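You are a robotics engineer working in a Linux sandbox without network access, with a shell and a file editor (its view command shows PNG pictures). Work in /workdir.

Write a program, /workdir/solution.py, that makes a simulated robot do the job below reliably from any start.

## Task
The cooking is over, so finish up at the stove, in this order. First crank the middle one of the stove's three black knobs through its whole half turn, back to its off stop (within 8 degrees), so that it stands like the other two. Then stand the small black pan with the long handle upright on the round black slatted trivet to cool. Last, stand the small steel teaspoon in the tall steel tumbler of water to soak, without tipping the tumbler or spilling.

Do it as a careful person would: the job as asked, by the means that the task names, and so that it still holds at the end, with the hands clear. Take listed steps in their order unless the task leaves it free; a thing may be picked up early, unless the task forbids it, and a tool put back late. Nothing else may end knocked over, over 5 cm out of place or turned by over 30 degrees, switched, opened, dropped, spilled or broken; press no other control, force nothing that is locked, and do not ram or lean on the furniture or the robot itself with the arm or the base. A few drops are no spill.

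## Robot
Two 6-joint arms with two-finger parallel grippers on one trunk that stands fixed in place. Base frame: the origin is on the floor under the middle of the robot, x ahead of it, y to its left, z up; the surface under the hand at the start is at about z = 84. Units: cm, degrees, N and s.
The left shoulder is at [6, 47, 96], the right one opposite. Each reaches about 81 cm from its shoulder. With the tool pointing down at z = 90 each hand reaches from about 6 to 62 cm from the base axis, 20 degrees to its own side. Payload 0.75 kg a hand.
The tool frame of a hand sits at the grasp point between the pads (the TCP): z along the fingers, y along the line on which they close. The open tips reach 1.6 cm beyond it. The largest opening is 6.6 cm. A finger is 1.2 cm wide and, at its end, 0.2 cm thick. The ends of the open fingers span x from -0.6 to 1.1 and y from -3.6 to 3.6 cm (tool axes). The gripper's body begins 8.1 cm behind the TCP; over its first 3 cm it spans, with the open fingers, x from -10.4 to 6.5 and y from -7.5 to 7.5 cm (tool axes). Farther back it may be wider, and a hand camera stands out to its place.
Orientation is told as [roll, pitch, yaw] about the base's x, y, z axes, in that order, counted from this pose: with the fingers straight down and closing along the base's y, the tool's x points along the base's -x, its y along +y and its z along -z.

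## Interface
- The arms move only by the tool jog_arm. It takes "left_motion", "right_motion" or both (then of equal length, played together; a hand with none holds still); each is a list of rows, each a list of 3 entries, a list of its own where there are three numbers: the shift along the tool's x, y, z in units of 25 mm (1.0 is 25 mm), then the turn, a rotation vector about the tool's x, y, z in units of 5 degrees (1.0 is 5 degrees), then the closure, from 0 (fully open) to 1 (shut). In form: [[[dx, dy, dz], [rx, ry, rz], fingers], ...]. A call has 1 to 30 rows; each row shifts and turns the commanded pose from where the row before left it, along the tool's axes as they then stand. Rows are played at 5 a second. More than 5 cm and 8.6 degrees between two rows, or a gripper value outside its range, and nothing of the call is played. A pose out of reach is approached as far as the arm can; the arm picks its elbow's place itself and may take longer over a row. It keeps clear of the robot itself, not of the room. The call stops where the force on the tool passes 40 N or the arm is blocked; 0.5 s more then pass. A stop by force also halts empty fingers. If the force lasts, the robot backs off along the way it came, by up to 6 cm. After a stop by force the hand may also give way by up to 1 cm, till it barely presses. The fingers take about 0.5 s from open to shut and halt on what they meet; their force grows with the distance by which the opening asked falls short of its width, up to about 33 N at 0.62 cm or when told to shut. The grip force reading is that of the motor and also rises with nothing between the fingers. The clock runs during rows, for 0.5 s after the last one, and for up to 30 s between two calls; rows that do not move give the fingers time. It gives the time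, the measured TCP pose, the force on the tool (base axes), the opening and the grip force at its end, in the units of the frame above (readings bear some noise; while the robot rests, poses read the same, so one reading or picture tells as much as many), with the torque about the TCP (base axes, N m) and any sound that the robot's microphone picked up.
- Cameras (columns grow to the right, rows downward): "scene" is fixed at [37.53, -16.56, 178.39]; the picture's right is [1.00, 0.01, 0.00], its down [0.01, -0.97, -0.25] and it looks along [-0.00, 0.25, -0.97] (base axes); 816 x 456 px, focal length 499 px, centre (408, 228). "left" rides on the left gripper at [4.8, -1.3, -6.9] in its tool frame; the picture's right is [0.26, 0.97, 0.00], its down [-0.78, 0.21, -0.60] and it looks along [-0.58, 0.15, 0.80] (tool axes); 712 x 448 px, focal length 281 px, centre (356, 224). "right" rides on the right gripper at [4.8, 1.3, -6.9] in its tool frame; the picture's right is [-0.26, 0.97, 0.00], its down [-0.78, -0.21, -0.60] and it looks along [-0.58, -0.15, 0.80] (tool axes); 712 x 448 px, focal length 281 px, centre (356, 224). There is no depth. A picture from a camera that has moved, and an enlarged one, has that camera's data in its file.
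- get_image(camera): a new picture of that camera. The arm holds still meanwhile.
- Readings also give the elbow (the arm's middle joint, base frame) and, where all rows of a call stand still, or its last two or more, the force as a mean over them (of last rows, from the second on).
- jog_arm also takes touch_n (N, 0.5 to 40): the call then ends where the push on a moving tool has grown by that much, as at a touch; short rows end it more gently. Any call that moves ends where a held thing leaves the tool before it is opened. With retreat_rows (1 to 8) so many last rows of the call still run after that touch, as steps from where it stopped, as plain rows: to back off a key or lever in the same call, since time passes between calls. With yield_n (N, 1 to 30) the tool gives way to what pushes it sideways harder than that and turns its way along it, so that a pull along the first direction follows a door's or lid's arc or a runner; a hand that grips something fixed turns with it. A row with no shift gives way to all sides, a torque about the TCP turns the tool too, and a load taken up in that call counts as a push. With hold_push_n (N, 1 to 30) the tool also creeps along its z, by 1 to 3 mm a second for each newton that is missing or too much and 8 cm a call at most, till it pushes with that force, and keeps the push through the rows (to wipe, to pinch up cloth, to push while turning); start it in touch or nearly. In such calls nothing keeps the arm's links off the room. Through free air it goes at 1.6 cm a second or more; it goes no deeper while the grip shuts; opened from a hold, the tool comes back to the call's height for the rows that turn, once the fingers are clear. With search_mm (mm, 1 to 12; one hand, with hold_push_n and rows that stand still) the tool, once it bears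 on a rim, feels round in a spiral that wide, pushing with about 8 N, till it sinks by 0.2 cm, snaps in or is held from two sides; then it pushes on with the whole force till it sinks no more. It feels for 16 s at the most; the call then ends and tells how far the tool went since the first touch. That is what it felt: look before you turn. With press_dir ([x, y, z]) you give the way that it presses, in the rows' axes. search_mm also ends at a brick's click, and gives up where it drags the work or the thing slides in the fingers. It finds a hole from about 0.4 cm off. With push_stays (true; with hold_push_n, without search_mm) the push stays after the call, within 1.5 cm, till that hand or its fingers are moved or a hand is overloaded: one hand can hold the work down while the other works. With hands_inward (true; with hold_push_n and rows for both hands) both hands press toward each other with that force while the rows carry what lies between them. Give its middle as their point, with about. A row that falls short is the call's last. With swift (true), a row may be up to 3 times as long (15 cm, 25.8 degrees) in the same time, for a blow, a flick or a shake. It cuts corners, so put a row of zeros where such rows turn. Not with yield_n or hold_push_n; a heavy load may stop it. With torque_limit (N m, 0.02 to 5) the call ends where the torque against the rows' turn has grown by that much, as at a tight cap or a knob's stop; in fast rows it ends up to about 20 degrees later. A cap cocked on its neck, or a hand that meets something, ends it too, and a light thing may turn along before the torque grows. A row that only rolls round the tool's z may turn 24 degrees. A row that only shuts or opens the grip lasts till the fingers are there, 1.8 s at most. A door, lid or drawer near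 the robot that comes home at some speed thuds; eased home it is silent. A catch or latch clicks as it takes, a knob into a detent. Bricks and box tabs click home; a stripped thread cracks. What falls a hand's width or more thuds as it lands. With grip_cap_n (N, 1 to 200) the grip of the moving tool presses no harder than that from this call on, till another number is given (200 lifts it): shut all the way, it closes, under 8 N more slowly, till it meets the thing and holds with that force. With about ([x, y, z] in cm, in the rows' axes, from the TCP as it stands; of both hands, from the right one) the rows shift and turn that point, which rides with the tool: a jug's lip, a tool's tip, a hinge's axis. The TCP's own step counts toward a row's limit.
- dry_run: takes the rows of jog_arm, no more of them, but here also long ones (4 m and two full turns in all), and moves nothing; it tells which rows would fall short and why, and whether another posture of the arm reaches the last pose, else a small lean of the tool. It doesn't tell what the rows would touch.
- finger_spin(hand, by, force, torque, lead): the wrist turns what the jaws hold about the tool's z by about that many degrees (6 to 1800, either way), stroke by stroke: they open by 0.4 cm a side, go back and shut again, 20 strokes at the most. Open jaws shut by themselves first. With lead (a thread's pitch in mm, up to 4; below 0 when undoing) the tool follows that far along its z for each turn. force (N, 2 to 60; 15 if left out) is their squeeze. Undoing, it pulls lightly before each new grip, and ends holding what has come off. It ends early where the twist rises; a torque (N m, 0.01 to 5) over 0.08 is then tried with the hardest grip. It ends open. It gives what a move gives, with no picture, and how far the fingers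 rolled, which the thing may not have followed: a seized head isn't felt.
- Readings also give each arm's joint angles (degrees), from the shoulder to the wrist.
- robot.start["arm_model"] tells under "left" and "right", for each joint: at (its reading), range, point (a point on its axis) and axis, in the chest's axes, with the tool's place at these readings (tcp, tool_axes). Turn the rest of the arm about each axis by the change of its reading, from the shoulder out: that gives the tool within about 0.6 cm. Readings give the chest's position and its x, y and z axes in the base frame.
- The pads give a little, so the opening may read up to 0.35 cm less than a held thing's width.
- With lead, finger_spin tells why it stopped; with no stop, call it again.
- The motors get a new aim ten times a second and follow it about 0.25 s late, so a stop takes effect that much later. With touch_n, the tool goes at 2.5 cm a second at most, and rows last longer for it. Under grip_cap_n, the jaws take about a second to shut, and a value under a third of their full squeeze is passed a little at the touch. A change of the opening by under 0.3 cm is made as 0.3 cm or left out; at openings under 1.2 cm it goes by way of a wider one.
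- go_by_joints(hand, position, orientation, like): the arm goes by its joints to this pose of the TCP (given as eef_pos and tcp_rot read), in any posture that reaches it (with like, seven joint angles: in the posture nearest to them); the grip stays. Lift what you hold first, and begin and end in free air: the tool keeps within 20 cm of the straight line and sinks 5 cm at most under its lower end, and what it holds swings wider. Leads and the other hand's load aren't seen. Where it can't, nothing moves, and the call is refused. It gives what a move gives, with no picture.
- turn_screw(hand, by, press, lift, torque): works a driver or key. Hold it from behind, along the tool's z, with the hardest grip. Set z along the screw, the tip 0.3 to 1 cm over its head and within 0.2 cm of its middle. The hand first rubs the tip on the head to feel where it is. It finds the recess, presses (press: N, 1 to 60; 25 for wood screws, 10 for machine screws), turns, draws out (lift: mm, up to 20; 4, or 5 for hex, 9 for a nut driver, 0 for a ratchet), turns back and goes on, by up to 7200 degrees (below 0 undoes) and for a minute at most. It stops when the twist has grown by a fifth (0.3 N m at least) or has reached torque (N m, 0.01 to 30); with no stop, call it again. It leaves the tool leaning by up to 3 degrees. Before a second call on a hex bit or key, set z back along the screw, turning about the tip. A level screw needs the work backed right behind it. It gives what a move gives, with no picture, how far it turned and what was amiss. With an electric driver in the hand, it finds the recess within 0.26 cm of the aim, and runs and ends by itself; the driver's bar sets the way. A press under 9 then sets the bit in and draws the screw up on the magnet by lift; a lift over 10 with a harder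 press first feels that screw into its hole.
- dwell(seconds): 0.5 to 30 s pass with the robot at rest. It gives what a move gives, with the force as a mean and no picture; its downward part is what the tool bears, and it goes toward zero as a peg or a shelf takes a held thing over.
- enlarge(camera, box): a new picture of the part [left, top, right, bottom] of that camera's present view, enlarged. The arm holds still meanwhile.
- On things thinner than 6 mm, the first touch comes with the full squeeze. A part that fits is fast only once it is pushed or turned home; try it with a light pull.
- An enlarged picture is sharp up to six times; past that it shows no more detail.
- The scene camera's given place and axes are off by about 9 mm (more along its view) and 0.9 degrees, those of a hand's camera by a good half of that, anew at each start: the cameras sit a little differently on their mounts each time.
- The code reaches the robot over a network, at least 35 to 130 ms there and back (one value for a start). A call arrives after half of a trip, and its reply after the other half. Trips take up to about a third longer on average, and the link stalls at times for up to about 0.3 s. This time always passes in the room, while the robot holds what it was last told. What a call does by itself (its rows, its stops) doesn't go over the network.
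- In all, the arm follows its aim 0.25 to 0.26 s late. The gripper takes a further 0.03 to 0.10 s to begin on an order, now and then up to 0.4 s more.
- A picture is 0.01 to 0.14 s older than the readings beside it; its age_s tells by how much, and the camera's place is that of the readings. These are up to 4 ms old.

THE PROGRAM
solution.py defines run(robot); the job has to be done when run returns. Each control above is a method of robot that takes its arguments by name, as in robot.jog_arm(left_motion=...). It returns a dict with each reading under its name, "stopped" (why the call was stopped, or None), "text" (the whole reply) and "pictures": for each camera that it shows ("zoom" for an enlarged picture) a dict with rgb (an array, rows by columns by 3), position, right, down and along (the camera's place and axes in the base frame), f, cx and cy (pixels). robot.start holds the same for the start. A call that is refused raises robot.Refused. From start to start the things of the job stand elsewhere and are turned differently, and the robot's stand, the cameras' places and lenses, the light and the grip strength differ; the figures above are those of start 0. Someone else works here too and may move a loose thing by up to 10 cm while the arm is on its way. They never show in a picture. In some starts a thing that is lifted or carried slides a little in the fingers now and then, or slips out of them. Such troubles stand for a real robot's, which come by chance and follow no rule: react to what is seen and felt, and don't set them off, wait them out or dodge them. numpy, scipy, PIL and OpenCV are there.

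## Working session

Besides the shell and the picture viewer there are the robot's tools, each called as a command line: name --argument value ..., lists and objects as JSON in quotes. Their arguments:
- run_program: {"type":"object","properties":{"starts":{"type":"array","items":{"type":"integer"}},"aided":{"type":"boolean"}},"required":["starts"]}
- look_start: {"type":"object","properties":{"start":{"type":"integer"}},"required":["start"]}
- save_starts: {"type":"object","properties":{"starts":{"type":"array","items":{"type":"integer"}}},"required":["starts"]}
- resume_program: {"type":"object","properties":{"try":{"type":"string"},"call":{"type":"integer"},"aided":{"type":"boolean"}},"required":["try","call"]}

Start 0 reads:
t: 0.0
left_eef_pos: [35.37, 22.31, 102.99]
left_tcp_rot: [0.5, 0.6, -0.1]
left_ft_force: [-0.5, -0.4, 0.3]
left_torque: [0.0, -0.02, 0.03]
left_finger_gap: 6.59
left_gripper_force: 0.0
left_joint angles: [40.0, 5.4, 0.0, 89.1, 0.0, 86.3, 39.9]
left_elbow: [12.69, 41.4, 125.28]
right_eef_pos: [33.07, -12.73, 102.94]
right_tcp_rot: [-0.6, 0.4, 0.0]
right_ft_force: [0.2, -0.3, -0.4]
right_torque: [-0.02, 0.03, 0.02]
right_finger_gap: 6.59
right_gripper_force: 0.1
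right_joint angles: [51.7, 15.8, 0.0, 74.8, 0.0, 90.1, 51.6]
right_elbow: [14.61, -36.1, 123.2]
chest position: [-0.0, -0.0, 96.0]
chest axes: [[1.0, 0.0, 0.0], [0.0, 1.0, 0.0], [0.0, 0.0, 1.0]]
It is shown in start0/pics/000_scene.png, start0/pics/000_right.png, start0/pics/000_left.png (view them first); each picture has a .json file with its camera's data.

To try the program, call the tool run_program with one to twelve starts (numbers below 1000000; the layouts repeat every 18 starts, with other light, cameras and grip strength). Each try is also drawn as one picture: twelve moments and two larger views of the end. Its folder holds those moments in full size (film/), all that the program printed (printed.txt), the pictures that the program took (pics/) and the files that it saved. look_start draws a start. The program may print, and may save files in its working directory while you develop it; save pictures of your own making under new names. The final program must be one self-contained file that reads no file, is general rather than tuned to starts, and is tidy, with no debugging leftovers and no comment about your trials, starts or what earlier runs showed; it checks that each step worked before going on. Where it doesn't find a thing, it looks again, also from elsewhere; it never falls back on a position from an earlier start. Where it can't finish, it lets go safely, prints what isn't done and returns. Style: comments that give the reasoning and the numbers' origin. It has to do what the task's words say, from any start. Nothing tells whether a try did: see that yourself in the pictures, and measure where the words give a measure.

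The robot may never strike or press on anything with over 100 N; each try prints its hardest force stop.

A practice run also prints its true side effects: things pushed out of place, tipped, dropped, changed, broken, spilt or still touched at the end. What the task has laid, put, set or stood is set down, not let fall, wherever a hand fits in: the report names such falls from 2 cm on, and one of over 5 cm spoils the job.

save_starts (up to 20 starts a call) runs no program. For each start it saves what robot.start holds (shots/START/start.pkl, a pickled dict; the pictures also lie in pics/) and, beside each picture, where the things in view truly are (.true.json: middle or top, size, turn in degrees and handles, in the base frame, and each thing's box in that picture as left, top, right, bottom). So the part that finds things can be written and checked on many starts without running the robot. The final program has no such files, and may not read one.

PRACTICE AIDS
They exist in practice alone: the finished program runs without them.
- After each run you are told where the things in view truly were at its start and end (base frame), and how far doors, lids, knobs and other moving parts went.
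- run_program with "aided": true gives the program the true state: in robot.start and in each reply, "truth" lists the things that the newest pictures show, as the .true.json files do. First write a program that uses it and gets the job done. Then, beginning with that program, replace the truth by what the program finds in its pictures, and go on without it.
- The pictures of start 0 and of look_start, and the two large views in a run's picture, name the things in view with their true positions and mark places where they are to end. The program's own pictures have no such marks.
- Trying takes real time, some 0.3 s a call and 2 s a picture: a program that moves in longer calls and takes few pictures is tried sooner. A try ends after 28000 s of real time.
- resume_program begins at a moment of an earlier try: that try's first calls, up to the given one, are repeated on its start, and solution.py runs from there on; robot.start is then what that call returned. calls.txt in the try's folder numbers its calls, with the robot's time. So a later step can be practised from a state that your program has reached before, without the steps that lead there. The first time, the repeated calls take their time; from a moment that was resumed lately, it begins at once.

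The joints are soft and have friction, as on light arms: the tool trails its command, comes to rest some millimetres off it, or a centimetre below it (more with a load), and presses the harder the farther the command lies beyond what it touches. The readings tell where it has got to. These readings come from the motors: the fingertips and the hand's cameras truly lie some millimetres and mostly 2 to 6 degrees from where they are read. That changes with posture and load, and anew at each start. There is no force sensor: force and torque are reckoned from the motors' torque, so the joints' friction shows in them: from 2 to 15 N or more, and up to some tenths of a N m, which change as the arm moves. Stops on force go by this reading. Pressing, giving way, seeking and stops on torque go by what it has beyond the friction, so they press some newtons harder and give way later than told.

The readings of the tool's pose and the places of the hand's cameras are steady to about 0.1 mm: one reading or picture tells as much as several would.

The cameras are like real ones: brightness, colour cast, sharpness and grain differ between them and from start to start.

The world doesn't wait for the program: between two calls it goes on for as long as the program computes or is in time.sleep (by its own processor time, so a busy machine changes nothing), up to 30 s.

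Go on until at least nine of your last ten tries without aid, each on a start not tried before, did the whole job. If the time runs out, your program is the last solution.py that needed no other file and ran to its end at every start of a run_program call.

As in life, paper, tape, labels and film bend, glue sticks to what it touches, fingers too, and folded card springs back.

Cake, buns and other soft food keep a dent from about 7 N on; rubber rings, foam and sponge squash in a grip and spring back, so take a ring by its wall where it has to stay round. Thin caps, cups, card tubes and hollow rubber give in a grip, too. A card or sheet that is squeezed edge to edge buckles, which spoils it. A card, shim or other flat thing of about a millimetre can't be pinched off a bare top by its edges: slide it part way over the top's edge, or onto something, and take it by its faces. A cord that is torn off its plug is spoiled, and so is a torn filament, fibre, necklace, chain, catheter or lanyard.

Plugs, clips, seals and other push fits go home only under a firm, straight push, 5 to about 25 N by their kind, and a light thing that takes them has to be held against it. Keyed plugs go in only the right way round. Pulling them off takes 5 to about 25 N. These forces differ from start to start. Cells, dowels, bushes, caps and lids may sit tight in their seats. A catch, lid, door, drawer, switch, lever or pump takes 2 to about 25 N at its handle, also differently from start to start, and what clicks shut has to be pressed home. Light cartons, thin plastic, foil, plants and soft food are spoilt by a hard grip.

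```bash
cd /workdir; ls -laR . | head -50; cat start0/pics/*.json; nproc; free -g; python3 -V
```

```text
.:
total 16
drwxr-xr-x  4 agent agent 4096 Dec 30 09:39 .
drwxr-xr-x 22 root  root  4096 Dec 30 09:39 ..
drwxr-xr-x  2 agent agent 4096 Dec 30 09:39 pics
drwxr-xr-x  3 agent agent 4096 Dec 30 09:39 start0

./pics:
total 8
drwxr-xr-x 2 agent agent 4096 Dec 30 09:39 .
drwxr-xr-x 4 agent agent 4096 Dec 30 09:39 ..

./start0:
total 12
drwxr-xr-x 3 agent agent 4096 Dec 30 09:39 .
drwxr-xr-x 4 agent agent 4096 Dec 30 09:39 ..
drwxr-xr-x 2 agent agent 4096 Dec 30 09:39 pics

./start0/pics:
total 1464
drwxr-xr-x 2 agent agent   4096 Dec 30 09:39 .
drwxr-xr-x 3 agent agent   4096 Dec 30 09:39 ..
-rw-r--r-- 1 agent agent    193 Jan  1  1970 000_left.json
-rw-r--r-- 1 agent agent 451211 Jan  1  1970 000_left.png
-rw-r--r-- 1 agent agent    198 Jan  1  1970 000_right.json
-rw-r--r-- 1 agent agent 434439 Jan  1  1970 000_right.png
-rw-r--r-- 1 agent agent    193 Jan  1  1970 000_scene.json
-rw-r--r-- 1 agent agent 582038 Jan  1  1970 000_scene.png
{"position": [30.66, 20.96, 109.97], "right": [-0.2543, 0.967, 0.011], "down": [0.7822, 0.199, 0.5904], "along": [0.5687, 0.1588, -0.8071], "f": 280.6, "cx": 356.0, "cy": 224.0, "age_s": 0.037}{"position": [28.31, -11.31, 109.85], "right": [0.2551, 0.9669, -0.0114], "down": [0.7803, -0.1989, 0.5929], "along": [0.5711, -0.1601, -0.8052], "f": 280.6, "cx": 356.0, "cy": 224.0, "age_s": 0.04}{"position": [37.53, -16.56, 178.39], "right": [1.0, 0.0068, 0.0], "down": [0.0066, -0.9671, -0.2544], "along": [-0.0017, 0.2544, -0.9671], "f": 499.1, "cx": 408.0, "cy": 228.0, "age_s": 0.104}2
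               total        used        free      shared  buff/cache   available
Mem:               3           0           3           0           0           3
Swap:              0           0           0
Python 3.13.15
```

View /workdir/start0/pics/000_scene.png

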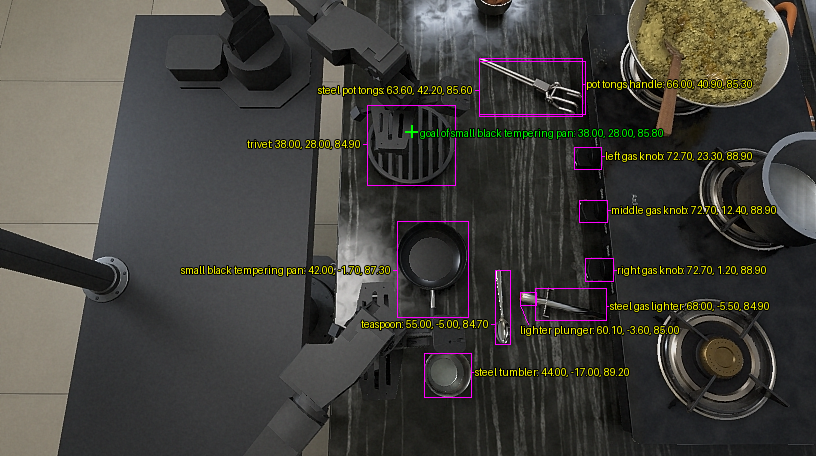

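View /workdir/start0/pics/000_right.png

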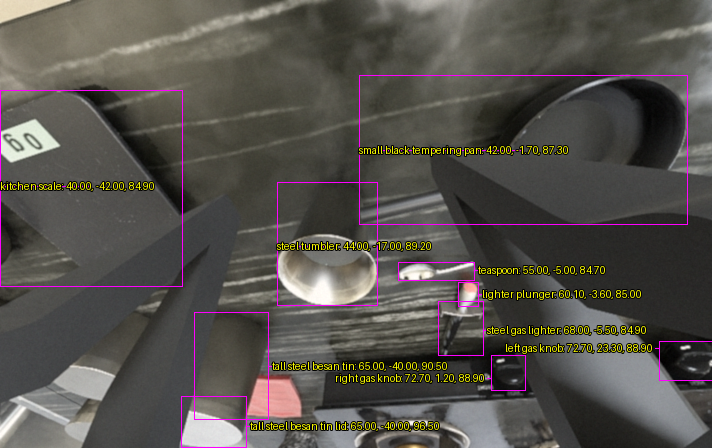

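View /workdir/start0/pics/000_left.png

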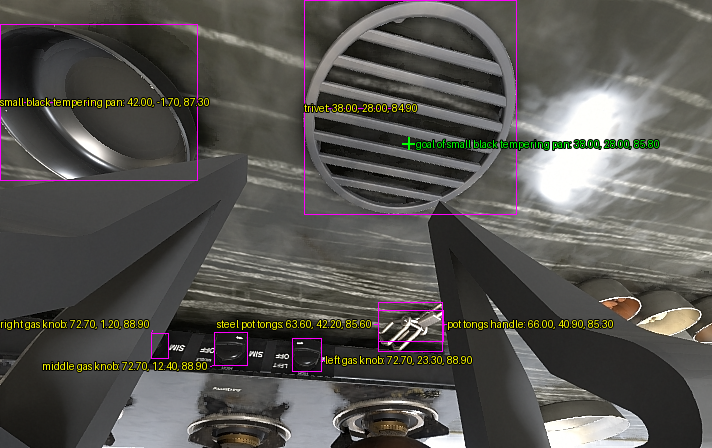

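save_starts --starts '[0,1,2,3,4,5,6,7,8,9,10,11,12,13,14,15,16,17]'

```text
shots/0: start.pkl, pics/000_scene.true.json, pics/000_right.true.json, pics/000_left.true.json
shots/1: start.pkl, pics/000_scene.true.json, pics/000_right.true.json, pics/000_left.true.json
shots/2: start.pkl, pics/000_scene.true.json, pics/000_right.true.json, pics/000_left.true.json
shots/3: start.pkl, pics/000_scene.true.json, pics/000_right.true.json, pics/000_left.true.json
shots/4: start.pkl, pics/000_scene.true.json, pics/000_right.true.json, pics/000_left.true.json
shots/5: start.pkl, pics/000_scene.true.json, pics/000_right.true.json, pics/000_left.true.json
shots/6: start.pkl, pics/000_scene.true.json, pics/000_right.true.json, pics/000_left.true.json
shots/7: start.pkl, pics/000_scene.true.json, pics/000_right.true.json, pics/000_left.true.json
shots/8: start.pkl, pics/000_scene.true.json, pics/000_right.true.json, pics/000_left.true.json
shots/9: start.pkl, pics/000_scene.true.json, pics/000_right.true.json, pics/000_left.true.json
shots/10: start.pkl, pics/000_scene.true.json, pics/000_right.true.json, pics/000_left.true.json
shots/11: start.pkl, pics/000_scene.true.json, pics/000_right.true.json, pics/000_left.true.json
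shots/12: start.pkl, pics/000_scene.true.json, pics/000_right.true.json, pics/000_left.true.json
shots/13: start.pkl, pics/000_scene.true.json, pics/000_right.true.json, pics/000_left.true.json
shots/14: start.pkl, pics/000_scene.true.json, pics/000_right.true.json, pics/000_left.true.json
shots/15: start.pkl, pics/000_scene.true.json, pics/000_right.true.json, pics/000_left.true.json
shots/16: start.pkl, pics/000_scene.true.json, pics/000_right.true.json, pics/000_left.true.json
shots/17: start.pkl, pics/000_scene.true.json, pics/000_right.true.json, pics/000_left.true.json
```

```bash
cd /workdir; ls -R . | head -80
```

```text
.:
pics
shots
start0

./pics:

./shots:
0
1
10
11
12
13
14
15
16
17
2
3
4
5
6
7
8
9

./shots/0:
pics
start.pkl

./shots/0/pics:
000_left.json
000_left.png
000_left.true.json
000_right.json
000_right.png
000_right.true.json
000_scene.json
000_scene.png
000_scene.true.json

./shots/1:
pics
start.pkl

./shots/1/pics:
000_left.json
000_left.png
000_left.true.json
000_right.json
000_right.png
000_right.true.json
000_scene.json
000_scene.png
000_scene.true.json

./shots/10:
pics
start.pkl

./shots/10/pics:
000_left.json
000_left.png
000_left.true.json
000_right.json
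000_right.png
000_right.true.json
000_scene.json
000_scene.png
000_scene.true.json

./shots/11:
pics
start.pkl

./shots/11/pics:
000_left.json
000_left.png
000_left.true.json
```

```bash
cd /workdir; cat shots/0/pics/000_scene.true.json; echo; cat shots/0/pics/000_right.true.json; echo; python3 -c "
import pickle
d=pickle.load(open('shots/0/start.pkl','rb'))
for k,v in d.items():
    if k=='pictures':
        for c,p in v.items(): print(c,{a:(b if a!='rgb' else b.shape) for a,b in p.items()})
    else: print(k,repr(v))
"; python3 -c "import cv2,scipy,numpy,PIL;print(cv2.__version__,scipy.__version__,numpy.__version__,PIL.__version__)"; pip list 2>/dev/null
```

```text
{"time_s": 0.0, "things": [{"name": "middle gas knob", "centre": [72.7, 12.4, 88.9], "handles": [[71.4, 12.4, 88.9]], "moves": "turns", "axis": [-1.0, 0.0, 0.0], "pivot": [74.4, 12.4, 88.9], "now": 180.0, "shut_open": [0.0, 180.0], "box": [579, 200, 607, 222]}, {"name": "small black tempering pan", "centre": [42.0, -1.7, 87.3], "size": [24.7, 12.9, 6.7], "yaw": -90.0, "tilt": 0, "foot_top_z": [84.0, 90.7], "box": [397, 221, 468, 317]}, {"name": "trivet", "top": [38.0, 28.0, 85.8], "size": [12.2, 12.2], "yaw": -90.0}, {"name": "teaspoon", "centre": [55.0, -5.0, 84.7], "size": [14.0, 2.9, 1.4], "yaw": -90.0, "tilt": 0, "foot_top_z": [84.0, 85.4], "handles": [[55.0, -3.1, 84.7]], "box": [495, 270, 510, 344]}, {"name": "steel tumbler", "centre": [44.0, -17.0, 89.2], "size": [7.7, 7.5, 10.4], "yaw": -90.0, "tilt": 0, "foot_top_z": [84.0, 94.4], "box": [424, 353, 471, 397]}, {"name": "trivet", "centre": [38.0, 28.0, 84.9], "size": [18.0, 18.0, 1.8], "yaw": -90.0, "tilt": 0, "foot_top_z": [84.0, 85.8], "box": [367, 105, 455, 185]}, {"name": "lighter plunger", "centre": [60.1, -3.6, 85.0], "moves": "slides", "axis":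 [0.97, -0.24, -0.02], "now": -0.0, "shut_open": [0.0, 1.4], "box": [520, 292, 536, 305]}, {"name": "kitchen scale", "centre": [40.0, -42.0, 84.9], "size": [17.0, 22.0, 1.8], "yaw": -86.0, "tilt": 0, "foot_top_z": [84.0, 85.8]}, {"name": "steel gas lighter", "centre": [68.0, -5.5, 84.9], "size": [13.2, 5.5, 2.0], "yaw": 166.0, "tilt": 1, "foot_top_z": [83.8, 86.0], "box": [535, 288, 606, 320]}, {"name": "left gas knob", "centre": [72.7, 23.3, 88.9], "handles": [[71.4, 23.3, 88.9]], "moves": "turns", "axis": [-1.0, 0.0, 0.0], "pivot": [74.4, 23.3, 88.9], "now": -0.0, "shut_open": [0.0, 180.0], "box": [574, 147, 601, 169]}, {"name": "pot tongs handle", "centre": [66.0, 40.9, 85.3], "handles": [[57.6, 45.6, 85.4]], "moves": "turns", "axis": [0.48, 0.88, 0.0], "pivot": [68.1, 39.7, 85.3], "now": -6.0, "shut_open": [-6.0, 35.0], "box": [479, 58, 582, 116]}, {"name": "steel pot tongs", "centre": [63.6, 42.2, 85.6], "size": [24.3, 5.0, 3.6], "yaw": 151.0, "tilt": 1, "foot_top_z": [83.7, 87.6], "box": [479, 61, 585, 114]}, {"name": "tall steel besan tin lid", "centre": [65.0, -40.0, 96.5], "size": [12.7, 12.4, 1.6], "yaw": -90.0, "tilt": 0, "foot_top_z": [95.7, 97.3]}, {"name": "tall steel besan tin", "centre": [65.0, -40.0, 90.5], "size": [12.0, 11.9, 13.0], "yaw": -90.0, "tilt": 0, "foot_top_z": [84.0, 97.0]}, {"name": "right gas knob", "centre": [72.7, 1.2, 88.9], "handles": [[71.4, 1.2, 88.9]], "moves": "turns", "axis": [-1.0, 0.0, 0.0], "pivot": [74.4, 1.2, 88.9], "now": -0.0, "shut_open": [0.0, 180.0], "box": [585, 258, 613, 281]}]}
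{"time_s": 0.0, "things": [{"name": "middle gas knob", "centre": [72.7, 12.4, 88.9], "handles": [[71.4, 12.4, 88.9]], "moves": "turns", "axis": [-1.0, 0.0, 0.0], "pivot": [74.4, 12.4, 88.9], "now": 180.0, "shut_open": [0.0, 180.0]}, {"name": "small black tempering pan", "centre": [42.0, -1.7, 87.3], "size": [24.7, 12.9, 6.7], "yaw": -90.0, "tilt": 0, "foot_top_z": [84.0, 90.7], "box": [359, 75, 687, 224]}, {"name": "trivet", "top": [38.0, 28.0, 85.8], "size": [12.2, 12.2], "yaw": -90.0}, {"name": "teaspoon", "centre": [55.0, -5.0, 84.7], "size": [14.0, 2.9, 1.4], "yaw": -90.0, "tilt": 0, "foot_top_z": [84.0, 85.4], "handles": [[55.0, -3.1, 84.7]], "box": [398, 262, 474, 280]}, {"name": "steel tumbler", "centre": [44.0, -17.0, 89.2], "size": [7.7, 7.5, 10.4], "yaw": -90.0, "tilt": 0, "foot_top_z": [84.0, 94.4], "box": [277, 182, 377, 305]}, {"name": "trivet", "centre": [38.0, 28.0, 84.9], "size": [18.0, 18.0, 1.8], "yaw": -90.0, "tilt": 0, "foot_top_z": [84.0, 85.8]}, {"name": "lighter plunger", "centre": [60.1, -3.6, 85.0], "moves": "slides", "axis": [0.97, -0.24, -0.02], "now": -0.0, "shut_open": [0.0, 1.4], "box": [458, 282, 478, 306]}, {"name": "kitchen scale", "centre": [40.0, -42.0, 84.9], "size": [17.0, 22.0, 1.8], "yaw": -86.0, "tilt": 0, "foot_top_z": [84.0, 85.8], "box": [0, 90, 182, 286]}, {"name": "steel gas lighter", "centre": [68.0, -5.5, 84.9], "size": [13.2, 5.5, 2.0], "yaw": 166.0, "tilt": 1, "foot_top_z": [83.8, 86.0], "box": [438, 301, 483, 355]}, {"name": "left gas knob", "centre": [72.7, 23.3, 88.9], "handles": [[71.4, 23.3, 88.9]], "moves": "turns", "axis": [-1.0, 0.0, 0.0], "pivot": [74.4, 23.3, 88.9], "now": -0.0, "shut_open": [0.0, 180.0], "box": [659, 341, 712, 380]}, {"name": "pot tongs handle", "centre": [66.0, 40.9, 85.3], "handles": [[57.6, 45.6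, 85.4]], "moves": "turns", "axis": [0.48, 0.88, 0.0], "pivot": [68.1, 39.7, 85.3], "now": -6.0, "shut_open": [-6.0, 35.0]}, {"name": "steel pot tongs", "centre": [63.6, 42.2, 85.6], "size": [24.3, 5.0, 3.6], "yaw": 151.0, "tilt": 1, "foot_top_z": [83.7, 87.6]}, {"name": "tall steel besan tin lid", "centre": [65.0, -40.0, 96.5], "size": [12.7, 12.4, 1.6], "yaw": -90.0, "tilt": 0, "foot_top_z": [95.7, 97.3], "box": [181, 396, 246, 447]}, {"name": "tall steel besan tin", "centre": [65.0, -40.0, 90.5], "size": [12.0, 11.9, 13.0], "yaw": -90.0, "tilt": 0, "foot_top_z": [84.0, 97.0], "box": [194, 312, 268, 419]}, {"name": "right gas knob", "centre": [72.7, 1.2, 88.9], "handles": [[71.4, 1.2, 88.9]], "moves": "turns", "axis": [-1.0, 0.0, 0.0], "pivot": [74.4, 1.2, 88.9], "now": -0.0, "shut_open": [0.0, 180.0], "box": [491, 355, 525, 390]}]}
stopped None
text 't: 0.0\nleft_eef_pos: [35.37, 22.31, 102.99]\nleft_tcp_rot: [0.5, 0.6, -0.1]\nleft_ft_force: [-0.5, -0.4, 0.3]\nleft_torque: [0.0, -0.02, 0.03]\nleft_finger_gap: 6.59\nleft_gripper_force: 0.0\nleft_joint angles: [40.0, 5.4, 0.0, 89.1, 0.0, 86.3, 39.9]\nleft_elbow: [12.69, 41.4, 125.28]\nright_eef_pos: [33.07, -12.73, 102.94]\nright_tcp_rot: [-0.6, 0.4, 0.0]\nright_ft_force: [0.2, -0.3, -0.4]\nright_torque: [-0.02, 0.03, 0.02]\nright_finger_gap: 6.59\nright_gripper_force: 0.1\nright_joint angles: [51.7, 15.8, 0.0, 74.8, 0.0, 90.1, 51.6]\nright_elbow: [14.61, -36.1, 123.2]\nchest position: [-0.0, -0.0, 96.0]\nchest axes: [[1.0, 0.0, 0.0], [0.0, 1.0, 0.0], [0.0, 0.0, 1.0]]'
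t 0.0
left_eef_pos [35.37, 22.31, 102.99]
left_tcp_rot [0.5, 0.6, -0.1]
left_ft_force [-0.5, -0.4, 0.3]
left_torque [0.0, -0.02, 0.03]
left_finger_gap 6.59
left_gripper_force 0.0
left_joint angles [40.0, 5.4, 0.0, 89.1, 0.0, 86.3, 39.9]
left_elbow [12.69, 41.4, 125.28]
right_eef_pos [33.07, -12.73, 102.94]
right_tcp_rot [-0.6, 0.4, 0.0]
right_ft_force [0.2, -0.3, -0.4]
right_torque [-0.02, 0.03, 0.02]
right_finger_gap 6.59
right_gripper_force 0.1
right_joint angles [51.7, 15.8, 0.0, 74.8, 0.0, 90.1, 51.6]
right_elbow [14.61, -36.1, 123.2]
chest position [-0.0, -0.0, 96.0]
chest axes [[1.0, 0.0, 0.0], [0.0, 1.0, 0.0], [0.0, 0.0, 1.0]]
scene {'position': array([ 37.53, -16.56, 178.39]), 'right': array([1.    , 0.0068, 0.    ]), 'down': array([ 0.0066, -0.9671, -0.2544]), 'along': array([-0.0017,  0.2544, -0.9671]), 'f': 499.1, 'cx': 408.0, 'cy': 228.0, 'age_s': 0.104, 'rgb': (456, 816, 3)}
right {'position': array([ 28.31, -11.31, 109.85]), 'right': array([ 0.2551,  0.9669, -0.0114]), 'down': array([ 0.7803, -0.1989,  0.5929]), 'along': array([ 0.5711, -0.1601, -0.8052]), 'f': 280.6, 'cx': 356.0, 'cy': 224.0, 'age_s': 0.04, 'rgb': (448, 712, 3)}
left {'position': array([ 30.66,  20.96, 109.97]), 'right': array([-0.2543,  0.967 ,  0.011 ]), 'down': array([0.7822, 0.199 , 0.5904]), 'along': array([ 0.5687,  0.1588, -0.8071]), 'f': 280.6, 'cx': 356.0, 'cy': 224.0, 'age_s': 0.037, 'rgb': (448, 712, 3)}
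arm_model {'left': {'at': [40.04, 5.35, 0.0, 89.14, 0.02, 86.31, 39.88], 'range': [[-175.0, 175.0], [-104.0, 70.0], [0.0, 0.0], [2.0, 178.0], [-175.0, 175.0], [-105.0, 126.0], [-175.0, 175.0]], 'point': [[6.0, 47.0, -4.8], [6.0, 47.0, 0.0], [6.0, 47.0, 0.0], [12.68, 41.39, 29.31], [27.95, 28.56, 27.75], [35.58, 22.15, 26.96], [35.47, 22.24, 16.49]], 'axis': [[0.0, 0.0, -1.0], [0.6433, 0.7656, 0.0], [0.0, 0.0, 0.0], [0.6433, 0.7656, 0.0], [-0.7633, 0.6413, 0.0783], [0.6433, 0.7656, -0.0003], [0.0109, -0.0088, 0.9999]], 'slides': [False, False, False, False, False, False, False], 'tcp': [35.37, 22.32, 6.99], 'tool_axes': [[-0.9999, 0.0018, 0.0101], [0.0019, 1.0, 0.0088], [-0.0101, 0.0088, -0.9999]]}, 'right': {'at': [51.71, 15.82, 0.0, 74.82, 0.01, 90.1, 51.62], 'range': [[-175.0, 175.0], [-104.0, 70.0], [0.0, 0.0], [2.0, 178.0], [-175.0, 175.0], [-105.0, 126.0], [-175.0, 175.0]], 'point': [[6.0, -47.0, -4.81], [6.0, -47.0, 0.0], [6.0, -47.0, 0.0], [14.62, -36.09, 27.24], [27.01, -20.39, 27.02], [33.21, -12.54, 26.91], [33.12, -12.65, 16.44]], 'axis': [[0.0, 0.0, 1.0], [-0.7848, 0.6197, 0.0], [0.0, 0.0, 0.0], [-0.7848, 0.6197, 0.0], [0.6197, 0.7848, -0.011], [-0.7848, 0.6197, 0.0002], [-0.0081, -0.0099, -0.9999]], 'slides': [False, False, False, False, False, False, False], 'tcp': [33.05, -12.74, 6.94], 'tool_axes': [[-1.0, -0.0007, 0.0073], [-0.0008, 1.0, -0.0099], [-0.0073, -0.0099, -0.9999]]}}
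4.12.0 1.16.1 2.3.5 12.3.0
```

```bash
cd /workdir; mkdir -p tmp; python3 -c "
from PIL import Image, ImageDraw
for k in range(3):
    W=Image.new('RGB',(816*2,456*3))
    for i in range(6):
        im=Image.open(f'shots/{k*6+i}/pics/000_scene.png').convert('RGB'); ImageDraw.Draw(im).text((5,5),str(k*6+i),fill=(255,255,0))
        W.paste(im,((i%2)*816,(i//2)*456))
    W.save(f'tmp/m{k}.png')
"
```

```text
(no output)
```

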